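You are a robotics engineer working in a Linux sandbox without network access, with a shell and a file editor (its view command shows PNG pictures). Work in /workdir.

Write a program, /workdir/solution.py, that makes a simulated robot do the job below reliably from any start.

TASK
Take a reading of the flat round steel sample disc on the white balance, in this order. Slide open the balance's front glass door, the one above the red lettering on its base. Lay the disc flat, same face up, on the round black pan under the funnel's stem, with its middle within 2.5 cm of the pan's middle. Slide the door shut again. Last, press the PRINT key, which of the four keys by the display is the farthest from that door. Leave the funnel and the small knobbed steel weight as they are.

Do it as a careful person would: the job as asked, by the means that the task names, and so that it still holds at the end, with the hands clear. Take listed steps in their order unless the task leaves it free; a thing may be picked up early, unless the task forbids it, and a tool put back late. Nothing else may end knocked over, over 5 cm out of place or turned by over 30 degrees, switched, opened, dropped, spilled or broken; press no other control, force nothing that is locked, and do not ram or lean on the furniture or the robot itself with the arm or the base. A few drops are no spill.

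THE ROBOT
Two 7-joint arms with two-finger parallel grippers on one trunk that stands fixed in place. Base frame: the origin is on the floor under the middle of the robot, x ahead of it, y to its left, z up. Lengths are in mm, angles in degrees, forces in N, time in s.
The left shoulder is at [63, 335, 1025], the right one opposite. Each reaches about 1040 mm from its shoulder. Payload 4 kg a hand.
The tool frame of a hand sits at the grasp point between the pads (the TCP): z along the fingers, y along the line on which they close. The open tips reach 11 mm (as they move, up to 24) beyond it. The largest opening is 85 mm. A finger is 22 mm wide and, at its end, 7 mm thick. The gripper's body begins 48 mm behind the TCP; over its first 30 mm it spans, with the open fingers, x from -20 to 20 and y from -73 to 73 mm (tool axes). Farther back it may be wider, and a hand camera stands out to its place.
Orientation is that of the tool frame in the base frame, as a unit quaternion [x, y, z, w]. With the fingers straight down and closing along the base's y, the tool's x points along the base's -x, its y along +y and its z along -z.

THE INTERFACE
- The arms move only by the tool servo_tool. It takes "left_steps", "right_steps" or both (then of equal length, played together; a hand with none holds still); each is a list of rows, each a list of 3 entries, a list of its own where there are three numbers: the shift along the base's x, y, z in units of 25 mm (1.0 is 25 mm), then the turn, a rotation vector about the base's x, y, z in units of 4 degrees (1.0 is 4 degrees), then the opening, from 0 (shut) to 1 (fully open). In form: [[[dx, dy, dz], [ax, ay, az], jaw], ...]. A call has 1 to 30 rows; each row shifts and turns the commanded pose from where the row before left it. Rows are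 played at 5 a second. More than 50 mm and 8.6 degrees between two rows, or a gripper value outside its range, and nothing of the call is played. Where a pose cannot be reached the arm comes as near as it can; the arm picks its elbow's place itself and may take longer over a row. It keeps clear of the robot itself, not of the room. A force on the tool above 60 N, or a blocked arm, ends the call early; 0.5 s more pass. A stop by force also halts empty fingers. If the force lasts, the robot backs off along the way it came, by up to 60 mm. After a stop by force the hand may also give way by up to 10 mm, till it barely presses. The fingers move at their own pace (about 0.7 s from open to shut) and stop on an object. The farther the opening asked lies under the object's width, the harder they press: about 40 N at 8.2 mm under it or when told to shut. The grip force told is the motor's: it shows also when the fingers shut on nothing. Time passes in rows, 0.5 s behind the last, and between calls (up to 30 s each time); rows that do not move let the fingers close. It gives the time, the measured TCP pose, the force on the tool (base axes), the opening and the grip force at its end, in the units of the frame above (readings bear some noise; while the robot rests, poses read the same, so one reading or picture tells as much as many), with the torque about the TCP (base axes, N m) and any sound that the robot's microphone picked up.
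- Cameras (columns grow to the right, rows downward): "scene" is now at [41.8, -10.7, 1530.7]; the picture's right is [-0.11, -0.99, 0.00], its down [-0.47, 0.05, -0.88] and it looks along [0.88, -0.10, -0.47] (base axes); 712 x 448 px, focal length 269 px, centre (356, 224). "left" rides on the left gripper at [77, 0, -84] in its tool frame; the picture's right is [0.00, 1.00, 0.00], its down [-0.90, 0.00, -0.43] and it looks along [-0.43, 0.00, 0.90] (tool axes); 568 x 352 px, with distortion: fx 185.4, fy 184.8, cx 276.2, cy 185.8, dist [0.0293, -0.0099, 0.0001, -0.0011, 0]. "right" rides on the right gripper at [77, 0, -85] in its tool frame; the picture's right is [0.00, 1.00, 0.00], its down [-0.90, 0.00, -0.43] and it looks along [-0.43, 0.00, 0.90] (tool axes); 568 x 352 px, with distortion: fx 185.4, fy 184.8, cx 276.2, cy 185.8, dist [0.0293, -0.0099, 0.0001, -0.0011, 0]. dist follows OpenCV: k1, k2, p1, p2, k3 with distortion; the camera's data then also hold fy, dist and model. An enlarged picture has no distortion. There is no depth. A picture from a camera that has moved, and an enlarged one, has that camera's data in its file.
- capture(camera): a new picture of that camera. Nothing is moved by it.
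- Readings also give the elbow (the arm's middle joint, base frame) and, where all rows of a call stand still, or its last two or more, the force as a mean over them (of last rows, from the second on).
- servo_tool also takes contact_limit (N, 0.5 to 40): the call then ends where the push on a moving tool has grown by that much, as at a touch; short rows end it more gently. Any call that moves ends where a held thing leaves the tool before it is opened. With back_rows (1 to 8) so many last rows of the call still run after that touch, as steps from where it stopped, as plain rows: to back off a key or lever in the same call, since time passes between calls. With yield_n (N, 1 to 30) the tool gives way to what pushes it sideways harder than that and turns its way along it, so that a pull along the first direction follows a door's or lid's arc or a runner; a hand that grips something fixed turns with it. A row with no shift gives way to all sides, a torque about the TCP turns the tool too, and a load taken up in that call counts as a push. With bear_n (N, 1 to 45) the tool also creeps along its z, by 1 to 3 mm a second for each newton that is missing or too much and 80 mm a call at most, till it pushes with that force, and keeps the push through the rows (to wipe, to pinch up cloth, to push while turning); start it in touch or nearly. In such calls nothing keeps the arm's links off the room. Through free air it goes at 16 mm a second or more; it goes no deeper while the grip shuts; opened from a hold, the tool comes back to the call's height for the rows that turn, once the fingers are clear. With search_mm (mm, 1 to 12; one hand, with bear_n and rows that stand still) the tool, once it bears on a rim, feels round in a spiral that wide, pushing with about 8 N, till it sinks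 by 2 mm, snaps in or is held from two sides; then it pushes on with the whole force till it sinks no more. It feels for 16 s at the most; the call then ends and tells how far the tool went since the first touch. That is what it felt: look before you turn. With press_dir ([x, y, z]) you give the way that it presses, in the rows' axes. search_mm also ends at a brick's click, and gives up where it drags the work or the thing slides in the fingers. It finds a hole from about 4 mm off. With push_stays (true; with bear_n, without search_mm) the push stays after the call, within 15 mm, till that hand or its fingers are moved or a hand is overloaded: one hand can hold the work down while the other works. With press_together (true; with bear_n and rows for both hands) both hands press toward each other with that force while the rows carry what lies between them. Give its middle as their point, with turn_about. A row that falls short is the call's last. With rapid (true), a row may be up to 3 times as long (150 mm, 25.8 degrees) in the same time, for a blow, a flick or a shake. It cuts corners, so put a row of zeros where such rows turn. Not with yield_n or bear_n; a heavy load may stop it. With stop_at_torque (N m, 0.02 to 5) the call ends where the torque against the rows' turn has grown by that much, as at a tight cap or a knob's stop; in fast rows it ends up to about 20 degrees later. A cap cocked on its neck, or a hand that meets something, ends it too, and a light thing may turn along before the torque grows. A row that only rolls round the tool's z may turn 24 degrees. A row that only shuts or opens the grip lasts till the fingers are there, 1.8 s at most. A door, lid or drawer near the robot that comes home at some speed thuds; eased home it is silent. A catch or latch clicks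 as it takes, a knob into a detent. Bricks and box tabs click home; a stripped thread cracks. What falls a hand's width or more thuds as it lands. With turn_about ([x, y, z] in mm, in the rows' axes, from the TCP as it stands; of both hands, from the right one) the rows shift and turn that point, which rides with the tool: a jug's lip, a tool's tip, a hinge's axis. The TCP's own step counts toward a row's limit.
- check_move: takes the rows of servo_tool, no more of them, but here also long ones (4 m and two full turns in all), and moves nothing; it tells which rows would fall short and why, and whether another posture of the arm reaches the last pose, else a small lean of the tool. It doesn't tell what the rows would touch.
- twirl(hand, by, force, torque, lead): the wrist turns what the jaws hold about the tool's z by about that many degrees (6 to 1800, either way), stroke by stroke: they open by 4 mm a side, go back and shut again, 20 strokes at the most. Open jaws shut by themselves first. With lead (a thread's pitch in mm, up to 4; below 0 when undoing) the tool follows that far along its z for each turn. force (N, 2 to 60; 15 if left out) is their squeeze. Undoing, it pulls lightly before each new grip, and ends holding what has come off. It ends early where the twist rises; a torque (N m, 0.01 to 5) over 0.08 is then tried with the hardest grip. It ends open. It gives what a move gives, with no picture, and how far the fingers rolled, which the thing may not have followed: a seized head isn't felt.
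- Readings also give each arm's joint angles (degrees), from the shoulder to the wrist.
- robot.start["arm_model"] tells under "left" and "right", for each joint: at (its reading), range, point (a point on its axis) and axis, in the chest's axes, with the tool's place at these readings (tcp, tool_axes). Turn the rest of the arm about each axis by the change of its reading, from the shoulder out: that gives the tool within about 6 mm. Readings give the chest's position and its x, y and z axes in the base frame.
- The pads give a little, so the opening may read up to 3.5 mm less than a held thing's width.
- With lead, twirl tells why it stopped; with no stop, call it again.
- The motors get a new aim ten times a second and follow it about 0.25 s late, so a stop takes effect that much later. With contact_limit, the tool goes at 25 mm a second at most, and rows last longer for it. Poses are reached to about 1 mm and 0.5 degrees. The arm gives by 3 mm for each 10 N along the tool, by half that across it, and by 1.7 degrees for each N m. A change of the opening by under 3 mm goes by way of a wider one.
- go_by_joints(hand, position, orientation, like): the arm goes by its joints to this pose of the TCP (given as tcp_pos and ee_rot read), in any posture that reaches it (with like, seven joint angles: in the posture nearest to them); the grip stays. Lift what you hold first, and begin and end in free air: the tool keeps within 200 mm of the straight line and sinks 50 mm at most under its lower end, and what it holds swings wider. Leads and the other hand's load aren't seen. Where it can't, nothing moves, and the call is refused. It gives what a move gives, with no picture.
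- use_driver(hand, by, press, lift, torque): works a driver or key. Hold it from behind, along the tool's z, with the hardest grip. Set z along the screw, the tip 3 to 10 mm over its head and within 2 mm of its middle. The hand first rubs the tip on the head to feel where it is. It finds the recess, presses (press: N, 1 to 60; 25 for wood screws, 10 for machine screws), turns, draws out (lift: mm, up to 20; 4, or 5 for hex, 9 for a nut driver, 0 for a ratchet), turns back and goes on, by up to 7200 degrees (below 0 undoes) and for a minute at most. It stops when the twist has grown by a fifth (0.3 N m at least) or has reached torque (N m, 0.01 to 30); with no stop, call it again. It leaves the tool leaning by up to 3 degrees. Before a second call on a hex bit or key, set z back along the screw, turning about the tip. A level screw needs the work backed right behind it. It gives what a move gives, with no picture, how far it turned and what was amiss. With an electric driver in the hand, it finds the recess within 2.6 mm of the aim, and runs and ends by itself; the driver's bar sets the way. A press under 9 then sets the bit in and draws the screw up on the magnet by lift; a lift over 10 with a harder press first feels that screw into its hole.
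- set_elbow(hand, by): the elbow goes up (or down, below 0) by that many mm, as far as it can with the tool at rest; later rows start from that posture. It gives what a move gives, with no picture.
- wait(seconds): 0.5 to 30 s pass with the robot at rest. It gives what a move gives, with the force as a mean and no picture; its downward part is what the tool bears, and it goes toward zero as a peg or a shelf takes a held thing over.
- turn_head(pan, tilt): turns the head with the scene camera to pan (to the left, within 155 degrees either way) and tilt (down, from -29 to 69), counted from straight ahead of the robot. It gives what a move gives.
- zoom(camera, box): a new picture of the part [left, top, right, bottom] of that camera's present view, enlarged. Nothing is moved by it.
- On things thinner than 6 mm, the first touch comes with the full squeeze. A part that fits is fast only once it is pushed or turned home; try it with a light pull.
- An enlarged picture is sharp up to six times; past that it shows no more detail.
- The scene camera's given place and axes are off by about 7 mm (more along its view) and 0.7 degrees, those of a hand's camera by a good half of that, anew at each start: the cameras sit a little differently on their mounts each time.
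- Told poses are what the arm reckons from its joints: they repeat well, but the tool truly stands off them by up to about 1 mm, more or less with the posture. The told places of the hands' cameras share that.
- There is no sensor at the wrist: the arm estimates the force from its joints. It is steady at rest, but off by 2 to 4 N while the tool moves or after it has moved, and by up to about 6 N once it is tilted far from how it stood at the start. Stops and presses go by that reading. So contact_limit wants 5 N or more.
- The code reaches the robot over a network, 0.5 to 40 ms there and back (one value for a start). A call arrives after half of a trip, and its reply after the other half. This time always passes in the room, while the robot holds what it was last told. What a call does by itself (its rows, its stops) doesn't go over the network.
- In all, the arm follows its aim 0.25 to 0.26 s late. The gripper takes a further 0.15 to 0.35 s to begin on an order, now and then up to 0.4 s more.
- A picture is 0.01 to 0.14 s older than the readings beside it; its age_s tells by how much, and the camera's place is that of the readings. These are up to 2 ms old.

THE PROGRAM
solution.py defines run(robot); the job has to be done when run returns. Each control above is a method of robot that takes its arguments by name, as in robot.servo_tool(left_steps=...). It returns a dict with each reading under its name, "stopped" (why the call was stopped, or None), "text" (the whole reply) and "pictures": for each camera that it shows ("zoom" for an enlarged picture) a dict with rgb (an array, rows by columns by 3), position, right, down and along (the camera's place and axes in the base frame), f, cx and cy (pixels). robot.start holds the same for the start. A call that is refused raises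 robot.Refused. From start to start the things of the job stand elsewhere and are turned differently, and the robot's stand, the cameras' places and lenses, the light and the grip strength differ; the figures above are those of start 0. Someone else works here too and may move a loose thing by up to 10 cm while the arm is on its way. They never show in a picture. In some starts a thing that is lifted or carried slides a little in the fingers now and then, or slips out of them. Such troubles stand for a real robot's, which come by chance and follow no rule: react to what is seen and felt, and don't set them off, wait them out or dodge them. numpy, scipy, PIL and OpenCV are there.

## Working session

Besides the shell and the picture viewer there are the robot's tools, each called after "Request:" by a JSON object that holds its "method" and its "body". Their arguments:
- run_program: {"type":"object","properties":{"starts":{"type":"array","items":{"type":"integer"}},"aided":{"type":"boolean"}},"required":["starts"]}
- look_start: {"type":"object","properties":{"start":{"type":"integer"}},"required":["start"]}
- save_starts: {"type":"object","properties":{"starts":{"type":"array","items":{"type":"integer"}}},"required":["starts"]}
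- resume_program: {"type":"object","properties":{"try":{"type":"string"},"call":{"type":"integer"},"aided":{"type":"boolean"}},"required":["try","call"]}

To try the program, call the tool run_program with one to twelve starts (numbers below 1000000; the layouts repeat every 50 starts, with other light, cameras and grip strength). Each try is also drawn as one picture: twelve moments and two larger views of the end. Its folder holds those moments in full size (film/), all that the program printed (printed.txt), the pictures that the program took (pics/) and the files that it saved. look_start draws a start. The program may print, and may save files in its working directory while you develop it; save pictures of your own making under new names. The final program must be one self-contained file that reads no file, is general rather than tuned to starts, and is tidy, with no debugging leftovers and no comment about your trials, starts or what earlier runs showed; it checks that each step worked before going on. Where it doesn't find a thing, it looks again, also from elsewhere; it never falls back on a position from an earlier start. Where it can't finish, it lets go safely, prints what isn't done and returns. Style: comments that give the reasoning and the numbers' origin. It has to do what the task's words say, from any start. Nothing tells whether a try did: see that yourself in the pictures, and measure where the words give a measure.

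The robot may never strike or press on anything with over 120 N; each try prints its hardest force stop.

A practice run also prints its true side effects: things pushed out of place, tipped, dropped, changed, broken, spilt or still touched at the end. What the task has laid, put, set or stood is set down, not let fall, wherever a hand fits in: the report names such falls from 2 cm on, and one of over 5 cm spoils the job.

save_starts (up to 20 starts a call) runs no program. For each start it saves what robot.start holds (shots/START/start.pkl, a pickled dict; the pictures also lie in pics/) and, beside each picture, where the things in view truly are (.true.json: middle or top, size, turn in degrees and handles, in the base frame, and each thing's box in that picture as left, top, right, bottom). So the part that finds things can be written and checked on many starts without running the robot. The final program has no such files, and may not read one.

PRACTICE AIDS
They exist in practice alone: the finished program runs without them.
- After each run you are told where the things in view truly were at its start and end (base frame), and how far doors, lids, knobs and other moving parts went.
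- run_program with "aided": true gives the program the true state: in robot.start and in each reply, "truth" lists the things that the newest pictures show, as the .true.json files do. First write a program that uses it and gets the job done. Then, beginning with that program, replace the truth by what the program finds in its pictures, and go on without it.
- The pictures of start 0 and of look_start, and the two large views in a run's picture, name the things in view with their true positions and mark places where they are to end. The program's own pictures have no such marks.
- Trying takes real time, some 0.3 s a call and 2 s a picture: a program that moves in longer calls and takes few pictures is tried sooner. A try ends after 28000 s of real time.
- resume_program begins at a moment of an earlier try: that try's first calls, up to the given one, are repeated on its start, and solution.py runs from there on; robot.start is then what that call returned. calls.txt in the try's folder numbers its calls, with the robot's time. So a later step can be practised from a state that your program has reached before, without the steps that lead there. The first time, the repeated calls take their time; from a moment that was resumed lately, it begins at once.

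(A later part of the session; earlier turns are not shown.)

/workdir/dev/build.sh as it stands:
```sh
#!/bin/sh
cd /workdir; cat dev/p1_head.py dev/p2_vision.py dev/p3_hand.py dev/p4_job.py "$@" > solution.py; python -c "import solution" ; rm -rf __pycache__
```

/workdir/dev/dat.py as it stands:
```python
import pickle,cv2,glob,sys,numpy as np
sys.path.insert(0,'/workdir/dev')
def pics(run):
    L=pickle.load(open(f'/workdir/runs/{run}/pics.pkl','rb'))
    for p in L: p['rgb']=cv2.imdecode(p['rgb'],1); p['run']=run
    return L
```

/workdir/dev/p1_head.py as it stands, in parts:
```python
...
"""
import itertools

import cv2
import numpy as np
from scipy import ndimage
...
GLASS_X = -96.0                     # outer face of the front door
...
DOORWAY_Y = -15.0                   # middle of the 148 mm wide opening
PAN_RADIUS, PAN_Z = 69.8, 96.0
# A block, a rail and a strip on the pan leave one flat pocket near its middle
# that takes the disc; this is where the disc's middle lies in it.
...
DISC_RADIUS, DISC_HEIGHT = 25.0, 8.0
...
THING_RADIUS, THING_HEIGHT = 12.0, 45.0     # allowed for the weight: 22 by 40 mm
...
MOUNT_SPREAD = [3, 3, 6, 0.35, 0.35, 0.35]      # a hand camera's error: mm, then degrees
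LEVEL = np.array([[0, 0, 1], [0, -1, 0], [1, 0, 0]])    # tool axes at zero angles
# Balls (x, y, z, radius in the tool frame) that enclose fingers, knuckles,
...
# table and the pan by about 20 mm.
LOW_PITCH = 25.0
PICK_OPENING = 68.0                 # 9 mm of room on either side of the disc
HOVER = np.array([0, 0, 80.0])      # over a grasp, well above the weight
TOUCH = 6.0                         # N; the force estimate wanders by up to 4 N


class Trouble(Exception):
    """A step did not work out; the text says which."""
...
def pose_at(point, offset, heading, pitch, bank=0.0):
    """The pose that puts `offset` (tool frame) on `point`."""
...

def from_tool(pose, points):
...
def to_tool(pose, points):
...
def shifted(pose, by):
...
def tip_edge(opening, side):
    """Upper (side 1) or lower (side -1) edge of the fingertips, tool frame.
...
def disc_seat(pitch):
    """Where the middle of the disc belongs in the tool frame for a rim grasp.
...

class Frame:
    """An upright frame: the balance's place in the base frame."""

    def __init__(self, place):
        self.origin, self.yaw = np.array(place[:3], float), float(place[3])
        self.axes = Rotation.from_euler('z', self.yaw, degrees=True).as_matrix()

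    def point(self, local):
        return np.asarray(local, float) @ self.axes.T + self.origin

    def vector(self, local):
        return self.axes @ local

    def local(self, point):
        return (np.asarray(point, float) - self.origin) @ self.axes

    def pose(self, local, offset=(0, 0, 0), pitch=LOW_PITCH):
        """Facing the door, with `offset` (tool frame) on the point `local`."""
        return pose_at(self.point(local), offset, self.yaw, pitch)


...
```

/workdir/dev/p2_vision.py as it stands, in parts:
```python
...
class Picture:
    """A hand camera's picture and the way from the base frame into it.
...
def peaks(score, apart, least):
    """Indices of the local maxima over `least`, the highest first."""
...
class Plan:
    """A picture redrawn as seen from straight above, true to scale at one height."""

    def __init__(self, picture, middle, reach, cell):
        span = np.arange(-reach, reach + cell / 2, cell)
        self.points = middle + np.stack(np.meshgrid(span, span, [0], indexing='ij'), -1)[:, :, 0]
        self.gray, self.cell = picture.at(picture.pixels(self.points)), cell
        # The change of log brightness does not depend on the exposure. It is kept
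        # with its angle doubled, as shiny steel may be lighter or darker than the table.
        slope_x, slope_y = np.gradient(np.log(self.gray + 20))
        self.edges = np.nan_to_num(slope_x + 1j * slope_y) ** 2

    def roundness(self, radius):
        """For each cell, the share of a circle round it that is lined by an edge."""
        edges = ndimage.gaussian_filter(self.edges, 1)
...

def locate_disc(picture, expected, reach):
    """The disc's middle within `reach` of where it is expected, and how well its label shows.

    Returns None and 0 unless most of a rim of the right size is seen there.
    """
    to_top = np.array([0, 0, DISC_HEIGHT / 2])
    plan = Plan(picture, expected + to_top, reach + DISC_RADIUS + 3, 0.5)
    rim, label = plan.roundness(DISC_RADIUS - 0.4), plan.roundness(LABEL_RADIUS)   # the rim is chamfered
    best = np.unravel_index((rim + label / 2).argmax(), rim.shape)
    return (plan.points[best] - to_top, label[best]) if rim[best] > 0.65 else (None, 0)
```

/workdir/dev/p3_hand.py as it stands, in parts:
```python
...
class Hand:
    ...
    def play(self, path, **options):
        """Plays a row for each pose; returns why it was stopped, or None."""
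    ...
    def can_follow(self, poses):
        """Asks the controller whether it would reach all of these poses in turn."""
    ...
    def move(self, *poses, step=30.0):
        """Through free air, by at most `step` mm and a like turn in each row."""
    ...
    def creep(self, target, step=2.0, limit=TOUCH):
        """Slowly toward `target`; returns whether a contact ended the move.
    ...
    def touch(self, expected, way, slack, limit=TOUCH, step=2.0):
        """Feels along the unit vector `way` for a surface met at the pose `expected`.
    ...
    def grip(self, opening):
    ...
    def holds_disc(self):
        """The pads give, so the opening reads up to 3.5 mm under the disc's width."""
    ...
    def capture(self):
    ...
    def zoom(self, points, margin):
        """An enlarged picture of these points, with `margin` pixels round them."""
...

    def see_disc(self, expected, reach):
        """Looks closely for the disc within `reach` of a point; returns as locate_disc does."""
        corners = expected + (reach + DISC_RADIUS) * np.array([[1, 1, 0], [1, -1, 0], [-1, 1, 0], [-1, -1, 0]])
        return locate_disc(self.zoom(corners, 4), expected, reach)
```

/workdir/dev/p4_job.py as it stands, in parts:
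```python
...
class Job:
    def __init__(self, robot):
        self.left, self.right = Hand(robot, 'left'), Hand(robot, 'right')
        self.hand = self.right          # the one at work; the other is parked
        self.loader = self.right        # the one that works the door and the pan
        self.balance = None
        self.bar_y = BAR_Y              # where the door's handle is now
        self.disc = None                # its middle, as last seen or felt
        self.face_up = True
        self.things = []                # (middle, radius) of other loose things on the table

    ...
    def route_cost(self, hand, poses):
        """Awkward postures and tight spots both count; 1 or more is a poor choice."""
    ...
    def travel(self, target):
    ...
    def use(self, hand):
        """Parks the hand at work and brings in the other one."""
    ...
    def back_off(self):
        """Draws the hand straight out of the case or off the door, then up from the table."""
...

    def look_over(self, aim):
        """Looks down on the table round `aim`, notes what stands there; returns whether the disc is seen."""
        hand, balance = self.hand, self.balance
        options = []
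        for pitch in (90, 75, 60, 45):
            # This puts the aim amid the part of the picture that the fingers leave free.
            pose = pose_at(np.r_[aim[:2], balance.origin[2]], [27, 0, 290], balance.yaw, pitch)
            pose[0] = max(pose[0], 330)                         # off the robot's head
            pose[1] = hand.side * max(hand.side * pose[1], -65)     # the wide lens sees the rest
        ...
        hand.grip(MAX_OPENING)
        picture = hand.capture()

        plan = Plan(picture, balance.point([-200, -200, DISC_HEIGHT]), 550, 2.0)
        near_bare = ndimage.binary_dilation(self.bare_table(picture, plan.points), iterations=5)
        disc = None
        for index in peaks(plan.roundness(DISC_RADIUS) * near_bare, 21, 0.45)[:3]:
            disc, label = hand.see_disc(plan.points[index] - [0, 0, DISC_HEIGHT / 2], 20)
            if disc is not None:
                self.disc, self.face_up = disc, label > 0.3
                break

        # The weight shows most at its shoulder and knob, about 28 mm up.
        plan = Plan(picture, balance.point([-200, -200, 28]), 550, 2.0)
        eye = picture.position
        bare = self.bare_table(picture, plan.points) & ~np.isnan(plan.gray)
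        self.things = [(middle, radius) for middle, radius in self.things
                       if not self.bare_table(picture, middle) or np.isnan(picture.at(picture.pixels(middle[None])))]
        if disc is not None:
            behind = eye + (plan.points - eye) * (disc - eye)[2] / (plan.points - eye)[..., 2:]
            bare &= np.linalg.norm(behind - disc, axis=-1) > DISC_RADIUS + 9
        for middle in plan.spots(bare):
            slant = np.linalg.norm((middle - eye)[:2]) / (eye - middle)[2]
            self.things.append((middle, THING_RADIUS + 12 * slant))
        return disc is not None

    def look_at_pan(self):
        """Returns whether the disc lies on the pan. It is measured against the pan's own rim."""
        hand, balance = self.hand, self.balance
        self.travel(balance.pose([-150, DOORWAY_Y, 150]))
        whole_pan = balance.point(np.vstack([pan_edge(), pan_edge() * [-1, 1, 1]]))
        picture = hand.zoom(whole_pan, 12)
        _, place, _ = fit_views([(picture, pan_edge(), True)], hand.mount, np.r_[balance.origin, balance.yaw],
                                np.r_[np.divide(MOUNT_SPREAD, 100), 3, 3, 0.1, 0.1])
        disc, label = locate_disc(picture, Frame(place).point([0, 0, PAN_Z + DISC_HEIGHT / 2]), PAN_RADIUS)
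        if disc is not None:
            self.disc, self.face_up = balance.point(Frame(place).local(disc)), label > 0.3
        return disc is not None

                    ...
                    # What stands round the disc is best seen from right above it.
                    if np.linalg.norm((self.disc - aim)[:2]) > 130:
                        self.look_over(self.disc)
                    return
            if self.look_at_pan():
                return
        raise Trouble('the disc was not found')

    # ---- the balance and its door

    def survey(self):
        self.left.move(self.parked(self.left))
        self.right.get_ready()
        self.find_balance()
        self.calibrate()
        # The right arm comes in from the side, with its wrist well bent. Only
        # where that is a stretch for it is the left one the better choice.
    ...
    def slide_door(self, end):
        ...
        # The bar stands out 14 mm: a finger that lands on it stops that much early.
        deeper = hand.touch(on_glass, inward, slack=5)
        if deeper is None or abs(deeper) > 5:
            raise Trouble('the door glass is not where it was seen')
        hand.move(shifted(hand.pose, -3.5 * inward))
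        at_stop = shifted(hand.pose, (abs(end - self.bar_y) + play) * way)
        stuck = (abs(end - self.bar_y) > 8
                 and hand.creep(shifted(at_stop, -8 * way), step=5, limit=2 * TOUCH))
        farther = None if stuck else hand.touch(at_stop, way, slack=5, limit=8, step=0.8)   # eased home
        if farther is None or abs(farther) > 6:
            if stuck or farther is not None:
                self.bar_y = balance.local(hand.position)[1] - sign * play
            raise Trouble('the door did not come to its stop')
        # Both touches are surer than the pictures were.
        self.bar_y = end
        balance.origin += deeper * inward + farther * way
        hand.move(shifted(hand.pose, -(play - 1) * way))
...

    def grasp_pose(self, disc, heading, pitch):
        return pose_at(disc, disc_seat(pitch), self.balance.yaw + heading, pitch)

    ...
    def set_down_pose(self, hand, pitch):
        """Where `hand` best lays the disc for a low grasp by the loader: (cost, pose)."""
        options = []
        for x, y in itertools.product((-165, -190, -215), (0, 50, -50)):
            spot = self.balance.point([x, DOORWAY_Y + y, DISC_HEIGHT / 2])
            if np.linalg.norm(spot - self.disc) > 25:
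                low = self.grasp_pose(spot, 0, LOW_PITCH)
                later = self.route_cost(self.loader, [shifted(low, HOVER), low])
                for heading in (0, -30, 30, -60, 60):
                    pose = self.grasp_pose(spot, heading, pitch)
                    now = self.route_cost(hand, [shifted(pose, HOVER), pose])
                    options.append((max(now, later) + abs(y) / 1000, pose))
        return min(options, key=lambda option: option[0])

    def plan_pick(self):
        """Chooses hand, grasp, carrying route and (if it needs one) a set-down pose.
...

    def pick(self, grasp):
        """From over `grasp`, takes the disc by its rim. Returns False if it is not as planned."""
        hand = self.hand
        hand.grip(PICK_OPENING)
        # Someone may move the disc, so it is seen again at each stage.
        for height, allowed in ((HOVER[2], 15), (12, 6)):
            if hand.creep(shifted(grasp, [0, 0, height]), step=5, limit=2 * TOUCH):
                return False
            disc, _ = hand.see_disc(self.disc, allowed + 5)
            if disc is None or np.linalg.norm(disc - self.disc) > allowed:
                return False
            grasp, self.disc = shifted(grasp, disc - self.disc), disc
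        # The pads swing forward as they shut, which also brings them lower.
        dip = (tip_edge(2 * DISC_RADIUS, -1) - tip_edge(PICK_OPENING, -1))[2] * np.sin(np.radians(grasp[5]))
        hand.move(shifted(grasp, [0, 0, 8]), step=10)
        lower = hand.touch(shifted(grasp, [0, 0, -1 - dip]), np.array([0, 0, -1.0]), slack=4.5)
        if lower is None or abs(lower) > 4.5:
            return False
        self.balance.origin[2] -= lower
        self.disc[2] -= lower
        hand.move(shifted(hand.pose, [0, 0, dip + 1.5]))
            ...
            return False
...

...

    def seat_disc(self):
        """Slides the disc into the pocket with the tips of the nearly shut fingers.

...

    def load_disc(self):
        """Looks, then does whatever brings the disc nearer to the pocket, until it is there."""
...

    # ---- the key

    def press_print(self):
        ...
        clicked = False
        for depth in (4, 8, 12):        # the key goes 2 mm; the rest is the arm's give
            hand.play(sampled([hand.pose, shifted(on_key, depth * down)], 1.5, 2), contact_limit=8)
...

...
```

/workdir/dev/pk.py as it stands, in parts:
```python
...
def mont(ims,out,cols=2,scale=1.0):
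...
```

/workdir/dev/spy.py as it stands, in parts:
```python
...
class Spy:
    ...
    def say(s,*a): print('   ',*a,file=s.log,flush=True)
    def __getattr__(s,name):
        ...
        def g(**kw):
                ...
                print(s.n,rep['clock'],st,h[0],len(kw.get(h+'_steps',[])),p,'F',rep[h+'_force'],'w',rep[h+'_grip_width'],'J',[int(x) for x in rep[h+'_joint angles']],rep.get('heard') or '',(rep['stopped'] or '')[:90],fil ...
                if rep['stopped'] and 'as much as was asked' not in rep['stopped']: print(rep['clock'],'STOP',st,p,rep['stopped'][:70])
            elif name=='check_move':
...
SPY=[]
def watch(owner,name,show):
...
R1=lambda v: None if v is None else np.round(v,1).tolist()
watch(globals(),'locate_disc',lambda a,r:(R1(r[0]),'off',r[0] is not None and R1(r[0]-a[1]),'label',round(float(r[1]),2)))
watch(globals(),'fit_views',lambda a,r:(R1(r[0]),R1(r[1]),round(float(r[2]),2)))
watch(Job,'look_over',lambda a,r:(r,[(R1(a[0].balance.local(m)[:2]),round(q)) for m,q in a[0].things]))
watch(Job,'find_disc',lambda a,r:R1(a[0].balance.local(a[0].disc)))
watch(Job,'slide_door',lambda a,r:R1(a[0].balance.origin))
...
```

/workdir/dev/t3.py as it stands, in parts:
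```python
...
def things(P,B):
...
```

```bash
cd /workdir
grep -n "locate_disc" runs/013_start0/log.txt | head -4; python - <<'E'
import sys; sys.path.insert(0,'dev')
from dat import *; from pk import *
ims=[]
L=pics('013_start0')
z=[p for p in L if p['kind']=='zoom' and 'see_disc' in p['tag']]; ims.append(z[0]['rgb'])
c=[p for p in L if p['kind']=='capture' and 'true_disc' in p['tag']]; ims.append(c[-1]['rgb'])
i=[k for k,p in enumerate(L) if 'true_disc' in p['tag'] and p['truth']['steel sample disc']['tilt']==33][0]
ims+= [L[i+1]['rgb'],L[i+3]['rgb']]
for r in ('013_start38','013_start36'):
    L=pics(r); ims.append(L[-1 if r[-1]=='8' else -2]['rgb'])
mont(ims,'pics/v.png',3,0.75)
E
```

```text
36:    locate_disc ([636.6, -88.8, 914.1], 'off', [1.5, -3.0, 0.0], 'label', 0.09)
43:    locate_disc ([636.6, -88.8, 914.1], 'off', [-0.5, -1.0, 0.0], 'label', 0.4)
51:    locate_disc ([637.1, -88.8, 914.1], 'off', [0.5, 0.0, 0.0], 'label', 0.65)
54:    locate_disc ([638.1, -88.8, 914.1], 'off', [1.0, 0.0, 0.0], 'label', 0.86)
```

View /workdir/pics/v.png

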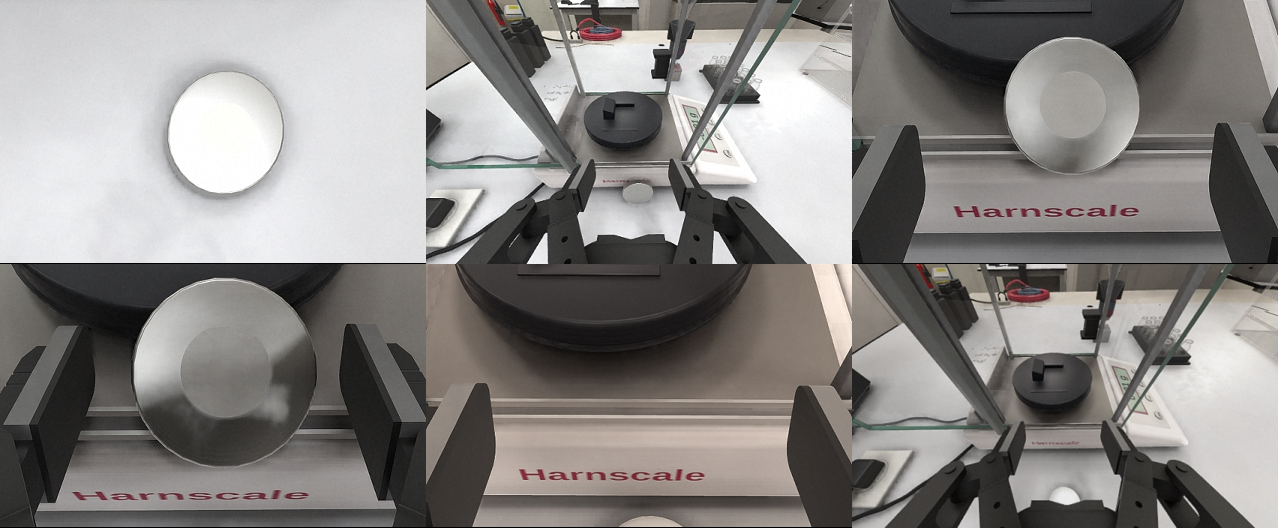

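```bash
cd /workdir; cp -r dev dev_bak_013; python - <<'E'
def sub(p,pairs):
    s=open(p).read()
    for a,b in pairs:
        assert s.count(a)==1,(p,a,s.count(a))
        s=s.replace(a,b)
    open(p,'w').write(s)

sub('dev/p1_head.py',[
("import itertools\n","import itertools\nfrom collections import namedtuple\nfrom functools import partial\n"),
("PAN_RADIUS, PAN_Z = 69.8, 96.0\n","SILL_Z, BASE_FRONT_X = 72.0, -105.0  # top of the door's track; the lettered face below it\nPAN_RADIUS, PAN_Z = 69.8, 96.0\n"),
("LOW_PITCH = 25.0\n","LOW_PITCH = 25.0\n# From a low grasp, this pitch leans the disc 18 degrees past upright: twice what\n# it needs to tip over. The camera, then underneath, is still 20 mm off the table.\nOVER_PITCH = 133.0\n"),
("""class Frame:
""",'''def leaning_place(edge_x, floor_z, lean):
    """The middle of a disc that stands on a floor and leans inward, its far edge at `edge_x`."""
    sine, cosine = np.sin(np.radians(lean)), np.cos(np.radians(lean))
    return [edge_x - DISC_RADIUS * cosine - DISC_HEIGHT / 2 * sine, DOORWAY_Y,
            floor_z + DISC_RADIUS * sine + DISC_HEIGHT / 2 * cosine]


class Frame:
'''),
("""    def local(self, point):
""",'''    def leaning(self, lean):
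        """The axes of a disc that leans inward by this angle."""
        return self.axes @ Rotation.from_euler('y', -lean, degrees=True).as_matrix()

    def local(self, point):
'''),
])

sub('dev/p2_vision.py',[
('''    """A picture redrawn as seen from straight above, true to scale at one height."""

    def __init__(self, picture, middle, reach, cell):
        span = np.arange(-reach, reach + cell / 2, cell)
        self.points = middle + np.stack(np.meshgrid(span, span, [0], indexing='ij'), -1)[:, :, 0]
''','''    """A picture redrawn true to scale in one plane, that of the first two `axes`."""

    def __init__(self, picture, middle, reach, cell, axes=UPRIGHT):
        span = np.arange(-reach, reach + cell / 2, cell)
        self.points = middle + np.stack(np.meshgrid(span, span, indexing='ij'), -1) @ axes[:, :2].T
'''),
('''def locate_disc(picture, expected, reach):
    """The disc's middle within `reach` of where it is expected, and how well its label shows.

    Returns None and 0 unless most of a rim of the right size is seen there.
    """
    to_top = np.array([0, 0, DISC_HEIGHT / 2])
    plan = Plan(picture, expected + to_top, reach + DISC_RADIUS + 3, 0.5)
''','''# The disc's middle, and the shares that show of its rim and of its label's.
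Sighting = namedtuple('Sighting', 'middle rim label')


def locate_disc(picture, expected, reach, axes=UPRIGHT):
    """The disc within `reach` of where it is expected; None unless most of its rim is seen."""
    to_top = axes[:, 2] * DISC_HEIGHT / 2
    plan = Plan(picture, expected + to_top, reach + DISC_RADIUS + 3, 0.5, axes)
'''),
("    return (plan.points[best] - to_top, label[best]) if rim[best] > 0.65 else (None, 0)",
 "    return Sighting(plan.points[best] - to_top, rim[best], label[best]) if rim[best] > 0.65 else None"),
])
sub('dev/p1_head.py',[("LEVEL = np.array(","UPRIGHT = np.eye(3)\nLEVEL = np.array(")])

sub('dev/p3_hand.py',[
('''    def see_disc(self, expected, reach):
        """Looks closely for the disc within `reach` of a point; returns as locate_disc does."""
        corners = expected + (reach + DISC_RADIUS) * np.array([[1, 1, 0], [1, -1, 0], [-1, 1, 0], [-1, -1, 0]])
        return locate_disc(self.zoom(corners, 4), expected, reach)
''','''    def see_disc(self, expected, reach, axes=UPRIGHT):
        """Looks closely for the disc within `reach` of a point; returns as locate_disc does."""
        corners = (reach + DISC_RADIUS) * np.array([[1, 1], [1, -1], [-1, 1], [-1, -1]])
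        picture = self.zoom(expected + corners @ axes[:, :2].T, 4)
        return locate_disc(picture, expected, reach, axes)
'''),
])

s=open('dev/p4_job.py').read()
def between(s,a,b,new):
    i=s.index(a); j=s.index(b,i); return s[:i]+new+s[j:]
s=s.replace("""        self.face_up = True
""","""        self.lean = 0                   # how far it leans, if it has fallen against something
        self.seat = None                # its middle in the tool frame, while it is held
        self.dropped, self.face_up = False, True
""")
s=between(s,"        disc = None\n        for index in peaks","        # The weight shows",'''        guesses = peaks(plan.roundness(DISC_RADIUS) * near_bare, 21, 0.45)[:3]
        seen = next(filter(None, (hand.see_disc(plan.points[index] - [0, 0, DISC_HEIGHT / 2], 20)
                                  for index in guesses)), None)

''')
s=s.replace("""        if disc is not None:
            behind = eye + (plan.points - eye) * (disc - eye)[2] / (plan.points - eye)[..., 2:]
            bare &= np.linalg.norm(behind - disc, axis=-1) > DISC_RADIUS + 9
""","""        if seen:
            self.disc, self.lean = seen.middle, 0
            behind = eye + (plan.points - eye) * (self.disc - eye)[2] / (plan.points - eye)[..., 2:]
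            bare &= np.linalg.norm(behind - self.disc, axis=-1) > DISC_RADIUS + 9
""")
s=s.replace("""            self.things.append((middle, THING_RADIUS + 12 * slant))
        return disc is not None
""","""            self.things.append((middle, THING_RADIUS + 12 * slant))
        # What stands round the disc is best seen from right above it.
        if seen and again and np.linalg.norm((self.disc - aim)[:2]) > 130:
            self.look_over(self.disc, again=False)
        return bool(seen)
""").replace("def look_over(self, aim):","def look_over(self, aim, again=True):")
s=between(s,"        disc, label = locate_disc(picture, Frame(place)","    # ---- the balance and its door",'''        seen = locate_disc(picture, Frame(place).point([0, 0, PAN_Z + DISC_HEIGHT / 2]), PAN_RADIUS)
        if seen:
            self.disc, self.lean = balance.point(Frame(place).local(seen.middle)), 0
        return bool(seen)

    def look_for_fallen(self, viewpoint, rests):
        """Returns whether the disc has come to one of these rests: (middle, lean) each."""
        hand, balance = self.hand, self.balance
        self.travel(balance.pose(viewpoint))
        hand.grip(PICK_OPENING)
        box = np.array(list(itertools.product((-35, 35), (-65, 65), (-15, 15))))
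        picture = hand.zoom(balance.point(np.mean([middle for middle, _ in rests], axis=0) + box), 4)
        found = []
        for middle, lean in rests:
            seen = locate_disc(picture, balance.point(middle), 40, balance.leaning(lean))
            if seen and abs(balance.local(seen.middle)[2] - middle[2]) < 5:
                found.append((seen.rim, seen.middle, lean))
        if found:
            _, self.disc, self.lean = max(found, key=lambda entry: entry[0])
        return bool(found)

    def look_in_doorway(self):
        """A disc that slips out there lands on the pan, on the sill, or leaning between the two."""
        rests = [([GLASS_X, DOORWAY_Y, SILL_Z + DISC_HEIGHT / 2], 0)]
        for lean in range(28, 47, 3):
            # Its underside bears on the pan's edge and its rim on the sill.
            slope = np.radians(lean)
            foot = -np.sqrt(PAN_RADIUS ** 2 - DOORWAY_Y ** 2) - (PAN_Z - SILL_Z) / np.tan(slope)
            rests.append((leaning_place(foot + 2 * DISC_RADIUS * np.cos(slope), SILL_Z, lean), lean))
        return self.look_at_pan() or self.look_for_fallen([-150, DOORWAY_Y, 150], rests)

    def look_at_base(self):
        """A disc that tumbles off the sill may stay standing against the base."""
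        rests = [(leaning_place(BASE_FRONT_X, 0, lean), lean) for lean in range(45, 86, 5)]
        return self.look_for_fallen([-185, DOORWAY_Y, 85], rests)

    def find_disc(self):
        """Looks where the disc was last, then everywhere else, then with the other hand."""
        balance = self.balance
        looks = [partial(self.look_over, balance.point([x, y, 0]))
                 for x, y in ((-240, -100), (-220, -400), (-280, 130), (-60, -420))]
        by_door = [self.look_in_doorway, partial(self.look_over, balance.point([-200, DOORWAY_Y, 0])),
                   self.look_at_base]
        if self.disc is None:
            looks += by_door
        elif balance.local(self.disc)[2] > 50 and balance.local(self.disc)[0] > -140:
            looks = by_door + looks
        else:
            looks = [partial(self.look_over, self.disc)] + looks + by_door
        for hand in (self.hand, self.left if self.hand is self.right else self.right):
            self.use(hand)
            if any(look() for look in looks):
                return
        raise Trouble('the disc was not found')

''')
s=between(s,"    def pick(self, grasp):","    def seat_disc",'''    def plan_rescue(self):
        """As plan_pick, for a disc in the doorway or against the base: straight on and straight back."""
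        self.use(self.loader)
        # A leaning disc has room under it, so the middle of the pads' ends can take it.
        seat = tip_edge(2 * DISC_RADIUS, 0) - [0, 0, 3] if self.lean else disc_seat(LOW_PITCH)
        grasp = pose_at(self.disc, seat, self.balance.yaw, LOW_PITCH)
        self.travel(self.balance.pose([-150, DOORWAY_Y, 150]))
        self.hand.move(shifted(grasp, HOVER))
        back = self.balance.vector([-150 - self.balance.local(self.disc)[0], 0, 15])
        return grasp, [shifted(grasp, [0, 0, 15]), shifted(grasp, back)], None

    def feel_table(self, grasp):
        """Touches the table beside the disc and rises to the grasp's height; returns whether it was there."""
        hand = self.hand
        # The pads swing forward as they shut, which also brings them lower.
        dip = (tip_edge(2 * DISC_RADIUS, -1) - tip_edge(PICK_OPENING, -1))[2] * np.sin(np.radians(grasp[5]))
        hand.move(shifted(grasp, [0, 0, 8]), step=10)
        lower = hand.touch(shifted(grasp, [0, 0, -1 - dip]), np.array([0, 0, -1.0]), slack=4.5)
        if lower is None or abs(lower) > 4.5:
            return False
        self.balance.origin[2] -= lower
        self.disc[2] -= lower
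        hand.move(shifted(hand.pose, [0, 0, dip + 1.5]))
        return True

    def pick(self, grasp):
        """From over `grasp`, takes the disc by its rim. Returns False if it is not as planned."""
        hand, axes = self.hand, self.balance.leaning(self.lean)
        self.seat, labels = to_tool(grasp, self.disc), []
        hand.grip(PICK_OPENING)
        # Someone may move the disc, so it is seen again at each stage.
        for height, allowed in ((HOVER[2], 15), (12, 6), (0, 4.5)):
            if height == 0 and self.on_table():
                arrived = self.feel_table(grasp)
            else:
                arrived = not hand.creep(shifted(grasp, [0, 0, height]), step=5, limit=2 * TOUCH)
            seen = arrived and hand.see_disc(self.disc, allowed + 5, axes)
            if not seen or np.linalg.norm(seen.middle - self.disc) > allowed:
                return False
            grasp, self.disc = shifted(grasp, seen.middle - self.disc), seen.middle
            labels.append(seen.label)
        # Only a fall can have turned it over. Glare may hide the label in one view, not in all.
        self.face_up = not self.dropped or max(labels) > 0.4
        hand.grip(0)
        if not hand.holds_disc():
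            hand.grip(PICK_OPENING)
        return hand.holds_disc()

    def carry(self, *poses, step=15.0):
        """Moves with the disc; returns whether it is still held."""
        hand = self.hand
        for pose in poses:
            try:
                hand.move(pose, step=step)
            except Trouble:
                if hand.holds_disc():
                    raise
            self.disc = from_tool(hand.pose, self.seat)
            if not hand.holds_disc():
                print('The disc slipped out of the fingers.')
                self.dropped = True
                hand.grip(RELEASE_OPENING)
                return False
        return True

    def lay_down(self, pose, above):
        """Carries the disc to `above` mm over `pose`, lowers it till it bears on something and lets go."""
        hand = self.hand
        if self.carry(shifted(pose, [0, 0, above]), step=25):
            if hand.creep(shifted(pose, [0, 0, -1]), step=1.5, limit=5):
                hand.play([shifted(hand.pose, [0, 0, 1.5])])
            self.disc = from_tool(hand.pose, self.seat)
            hand.grip(RELEASE_OPENING)

    def put_back(self):
        """Lays the held disc on the table in front of the door."""
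        _, pose = self.set_down_pose(self.hand, self.hand.pose[5])
        if self.carry(np.r_[pose[:2], max(self.hand.pose[2], pose[2] + 25), pose[3:]]):
            self.lay_down(pose, above=25)

    def turn_over(self):
        """Stands the held disc on its rim, leaning past upright, and lets it tip onto its other face."""
        hand, balance = self.hand, self.balance
        up = [0, 0, THING_HEIGHT]
        routes = []
        for x, y, heading in itertools.product((-230, -300), range(-400, 101, 100), range(-150, 151, 30)):
            pose = pose_at(balance.point([x, y, DISC_RADIUS]), self.seat, balance.yaw + heading, OVER_PITCH)
            route = [shifted(hand.pose, up), np.r_[pose[:2], pose[2] + up[2], hand.pose[3:]],
                     shifted(pose, up), pose]
            cost = self.route_cost(hand, route) + np.linalg.norm((pose - hand.pose)[:2]) / 1000
            routes.append((cost, route))
        for cost, route in sorted(routes, key=lambda option: option[0])[:25]:
            if cost < 3 and hand.can_follow(route):
                if self.carry(*route[:3]):
                    self.lay_down(route[3], above=10)
                return hand.move(shifted(hand.pose, [0, 0, 60]), route[1], step=20)
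        raise Trouble('there is no room to turn the disc over')

    def put_on_pan(self):
        """Carries the held disc through the doorway and lays it on the pan's front.

        In the pocket itself the block would leave no room for the left finger.
        """
        hand, balance = self.hand, self.balance
        height = PAN_Z + DISC_HEIGHT / 2
        if self.carry(balance.pose([-150, DOORWAY_Y, height + 11], self.seat)):
            # A disc that has slid or tipped in the fingers might catch on the pan's edge.
            seen = hand.see_disc(self.disc, 10)
            if seen and np.linalg.norm(seen.middle - self.disc) < 5:
                self.lay_down(balance.pose([-36, DOORWAY_Y, height], self.seat), above=9)
            else:
                self.put_back()

''')
s=between(s,"    def load_disc(self):","    # ---- the key",'''    def move_disc(self):
        """Picks the disc up and takes it to the pan, or to where it can be picked up better."""
        grasp, route, goal = self.plan_pick() if self.on_table() else self.plan_rescue()
        if not (self.pick(grasp) and self.carry(*route)):
            return
        if goal is not None:
            self.lay_down(goal, above=12)
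        elif self.lean:
            self.dropped = True         # it may fall on either face
            self.put_back()
        elif self.face_up:
            self.put_on_pan()
        else:
            self.turn_over()

    def load_disc(self):
        """Looks, then does whatever brings the disc nearer to the pocket, until it is there."""
        for _ in range(16):
            self.find_disc()
            x, y, z = self.balance.local(self.disc)
            if z < PAN_Z:
                self.move_disc()
            elif x > -14 and np.hypot(x, y) < 22:       # short of x = -15 it would ride on the strip
                return
            else:
                self.use(self.loader)
                self.seat_disc()
            self.back_off()
        raise Trouble('the disc did not come to lie in the middle of the pan')

''')
s=s.replace('''    def grasp_pose(self, disc, heading, pitch):''','''    def on_table(self):
        return self.lean == 0 and self.balance.local(self.disc)[2] < SILL_Z / 2

    def grasp_pose(self, disc, heading, pitch):''')
s=s.replace("            self.dropped = True         # it may fall on either face\n","")
s=s.replace("            if np.linalg.norm(spot - self.disc) > 25:\n","            if hand.holds_disc() or np.linalg.norm(spot - self.disc) > 25:\n")
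s=s.replace("the key goes 2 mm","the key goes 1.5 mm")
s=s.replace("limit=8, step=0.8)","limit=8, step=0.6)")
open('dev/p4_job.py','w').write(s)
sub('dev/p1_head.py',[("HOVER = np","RELEASE_OPENING = 58.0              # enough to let go, and narrow enough for the doorway\nHOVER = np")])

s=open('dev/spy.py').read()
s=s.replace("""watch(globals(),'locate_disc',lambda a,r:(R1(r[0]),'off',r[0] is not None and R1(r[0]-a[1]),'label',round(float(r[1]),2)))""",
"""watch(globals(),'locate_disc',lambda a,r:r and (R1(r[0]),'off',R1(r[0]-a[1]),'rim',round(float(r[1]),2),'label',round(float(r[2]),2)))""")
s=s.replace("lambda a,r:R1(a[0].balance.local(a[0].disc)))","lambda a,r:(R1(a[0].balance.local(a[0].disc)),a[0].lean))")
s=s.replace("""                if rep['stopped'] and""","""                if 'click' in str(rep.get('heard')):
                    for cam in ('scene','left','right'): s.say('key',cam,[t for t in (s.r.capture(camera=cam).get('truth') or []) if 'print' in t['name']])
                if rep['stopped'] and 'left the tool' not in rep['stopped'] and""")
open('dev/spy.py','w').write(s)
E
cat > dev/drop.py <<'E'

# ---- DEV harness: lets go in the doorway now and then, as a slip would
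import random
_put=Job.put_on_pan
def put(self):
    hand,balance=self.hand,self.balance
    if not hasattr(self,'xs'):
        rnd=random.Random(int(abs(hand.first_pose[0]*1000))+1)
        self.xs=[rnd.uniform(-128,-106),rnd.uniform(-80,-70),rnd.uniform(-93,-86),rnd.uniform(-104,-80)]; rnd.shuffle(self.xs); self.xs.pop()
    if not self.xs: return _put(self)
    x=self.xs.pop()
    if self.carry(balance.pose([-150,DOORWAY_Y,111],self.seat),balance.pose([x,DOORWAY_Y,111],self.seat)):
        hand.grip(62); self.dropped=True; self.disc=self.disc+[25,0,0]
        hand.capture(); d=SPY[0].pics[-1]['truth'].get('steel sample disc')
        print('drop',round(x),d and (balance.local(d['centre']).round().tolist(),d['tilt']))
Job.put_on_pan=put
_turn=Job.turn_over
def turn(self):
    print('turn'); _turn(self)
Job.turn_over=turn
E
dev/build.sh dev/spy.py dev/drop.py
cat > dev/t5.py <<'E'
import sys,time; sys.path.insert(0,'dev'); sys.path.insert(0,'.')
from dat import *
exec(open('dev/p1_head.py').read()+open('dev/p2_vision.py').read())
rests = [([GLASS_X, DOORWAY_Y, SILL_Z + DISC_HEIGHT / 2], 0)]
for lean in range(28, 47, 3):
    slope = np.radians(lean)
    foot = -np.sqrt(PAN_RADIUS ** 2 - DOORWAY_Y ** 2) - (PAN_Z - SILL_Z) / np.tan(slope)
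    rests.append((leaning_place(foot + 2 * DISC_RADIUS * np.cos(slope), SILL_Z, lean), lean))
print([(np.round(m).tolist(),l) for m,l in rests])
for r in ('013_start0','013_start38','013_start36','013_start75'):
    L=pics(r)
    for i,p in enumerate(L):
        if 'true_disc' in p['tag']:
            q=L[i+1]; B=Frame(q['place']); pic=Picture(q,q['mount']); d=p['truth']['steel sample disc']
            f=[]
            for m,l in rests:
                s=locate_disc(pic,B.point(m),40,B.leaning(l))
                if s and abs(B.local(s.middle)[2]-m[2])<5: f.append((round(float(s.rim),2),l,(s.middle-d['centre']).round(1).tolist()))
            print(B.local(d['centre']).round(),d['tilt'],max(f) if f else None,len(f))
E
python dev/t5.py
```

```text
[([-96.0, -15.0, 76.0], 0), ([-93.0, -15.0, 87.0], 28), ([-89.0, -15.0, 88.0], 31), ([-85.0, -15.0, 89.0], 34), ([-82.0, -15.0, 90.0], 37), ([-80.0, -15.0, 91.0], 40), ([-78.0, -15.0, 92.0], 43), ([-77.0, -15.0, 93.0], 46)]
[-97. -13.  76.] 0 (0.92, 0, [0.3, -1.2, 0.3]) 1
[-86. -15.  88.] 33 (0.92, 37, [0.5, -1.8, 0.4]) 5
[-98. -15.  76.] 0 (0.92, 0, [-0.2, -1.2, 0.4]) 1
[-84. -18.  89.] 34 (0.93, 40, [0.1, -1.3, -0.4]) 6
[-103.  -16.   76.] 0 (0.92, 0, [0.3, -1.2, 0.2]) 1
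[-118.  -23.   24.] 111 None 0
[-104.  -20.   75.] 0 (0.93, 0, [0.9, 1.1, 1.0]) 1
[-97. -19.  75.] 0 (0.93, 0, [0.4, 1.1, 1.0]) 1
[-98. -17.  75.] 0 (0.93, 0, [0.9, 1.1, 1.0]) 1
[-82. -17.  88.] 36 (0.93, 43, [1.1, 0.6, 1.2]) 7
[-96. -17.  75.] 0 (0.93, 0, [0.9, 1.1, 1.2]) 1
[-83. -18.  88.] 34 (0.92, 43, [1.4, 0.6, 0.7]) 6
[-100.  -15.   75.] 0 (0.93, 0, [0.9, 1.1, 1.0]) 1
[-135.  -23.    3.] 180 None 0
[-99. -15.  76.] 0 (0.91, 0, [-0.9, 0.1, -0.1]) 1
[-185.  -19.    4.] 180 None 0
[-96. -16.  76.] 0 (0.92, 0, [-0.2, 0.1, -0.2]) 1
[-96. -16.  76.] 0 (0.91, 0, [-0.7, -0.4, -0.2]) 1
[-83. -16.  89.] 34 (0.93, 40, [0.1, 0.0, -0.7]) 6
[-97. -14.  76.] 0 (0.92, 0, [-0.2, 0.1, -0.2]) 1
[-177.   -7.    4.] 180 None 0
```

```bash
cd /workdir; python - <<'E'
s=open('dev/p4_job.py').read()
i=s.index("        for lean in range(28, 47, 3):"); j=s.index("        return self.look_at_pan() or")
s=s[:i]+"""        # Across the 24 mm step from sill to pan it leans by about 34 degrees.
        rests += [([-84, DOORWAY_Y, SILL_Z + rise], 34) for rise in (13, 16, 19)]
"""+s[j:]
s=s.replace("""        rests = [(leaning_place(BASE_FRONT_X, 0, lean), lean) for lean in range(45, 86, 5)]
""","""        rests = []
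        for lean in range(45, 86, 5):
            sine, cosine = np.sin(np.radians(lean)), np.cos(np.radians(lean))
            rests.append(([BASE_FRONT_X - DISC_RADIUS * cosine - DISC_HEIGHT / 2 * sine, DOORWAY_Y,
                           DISC_RADIUS * sine + DISC_HEIGHT / 2 * cosine], lean))
""")
open('dev/p4_job.py','w').write(s)
s=open('dev/p1_head.py').read()
i=s.index("def leaning_place"); j=s.index("class Frame:")
open('dev/p1_head.py','w').write(s[:i]+s[j:])
E
dev/build.sh dev/spy.py dev/drop.py
```

```text
(no output)
```

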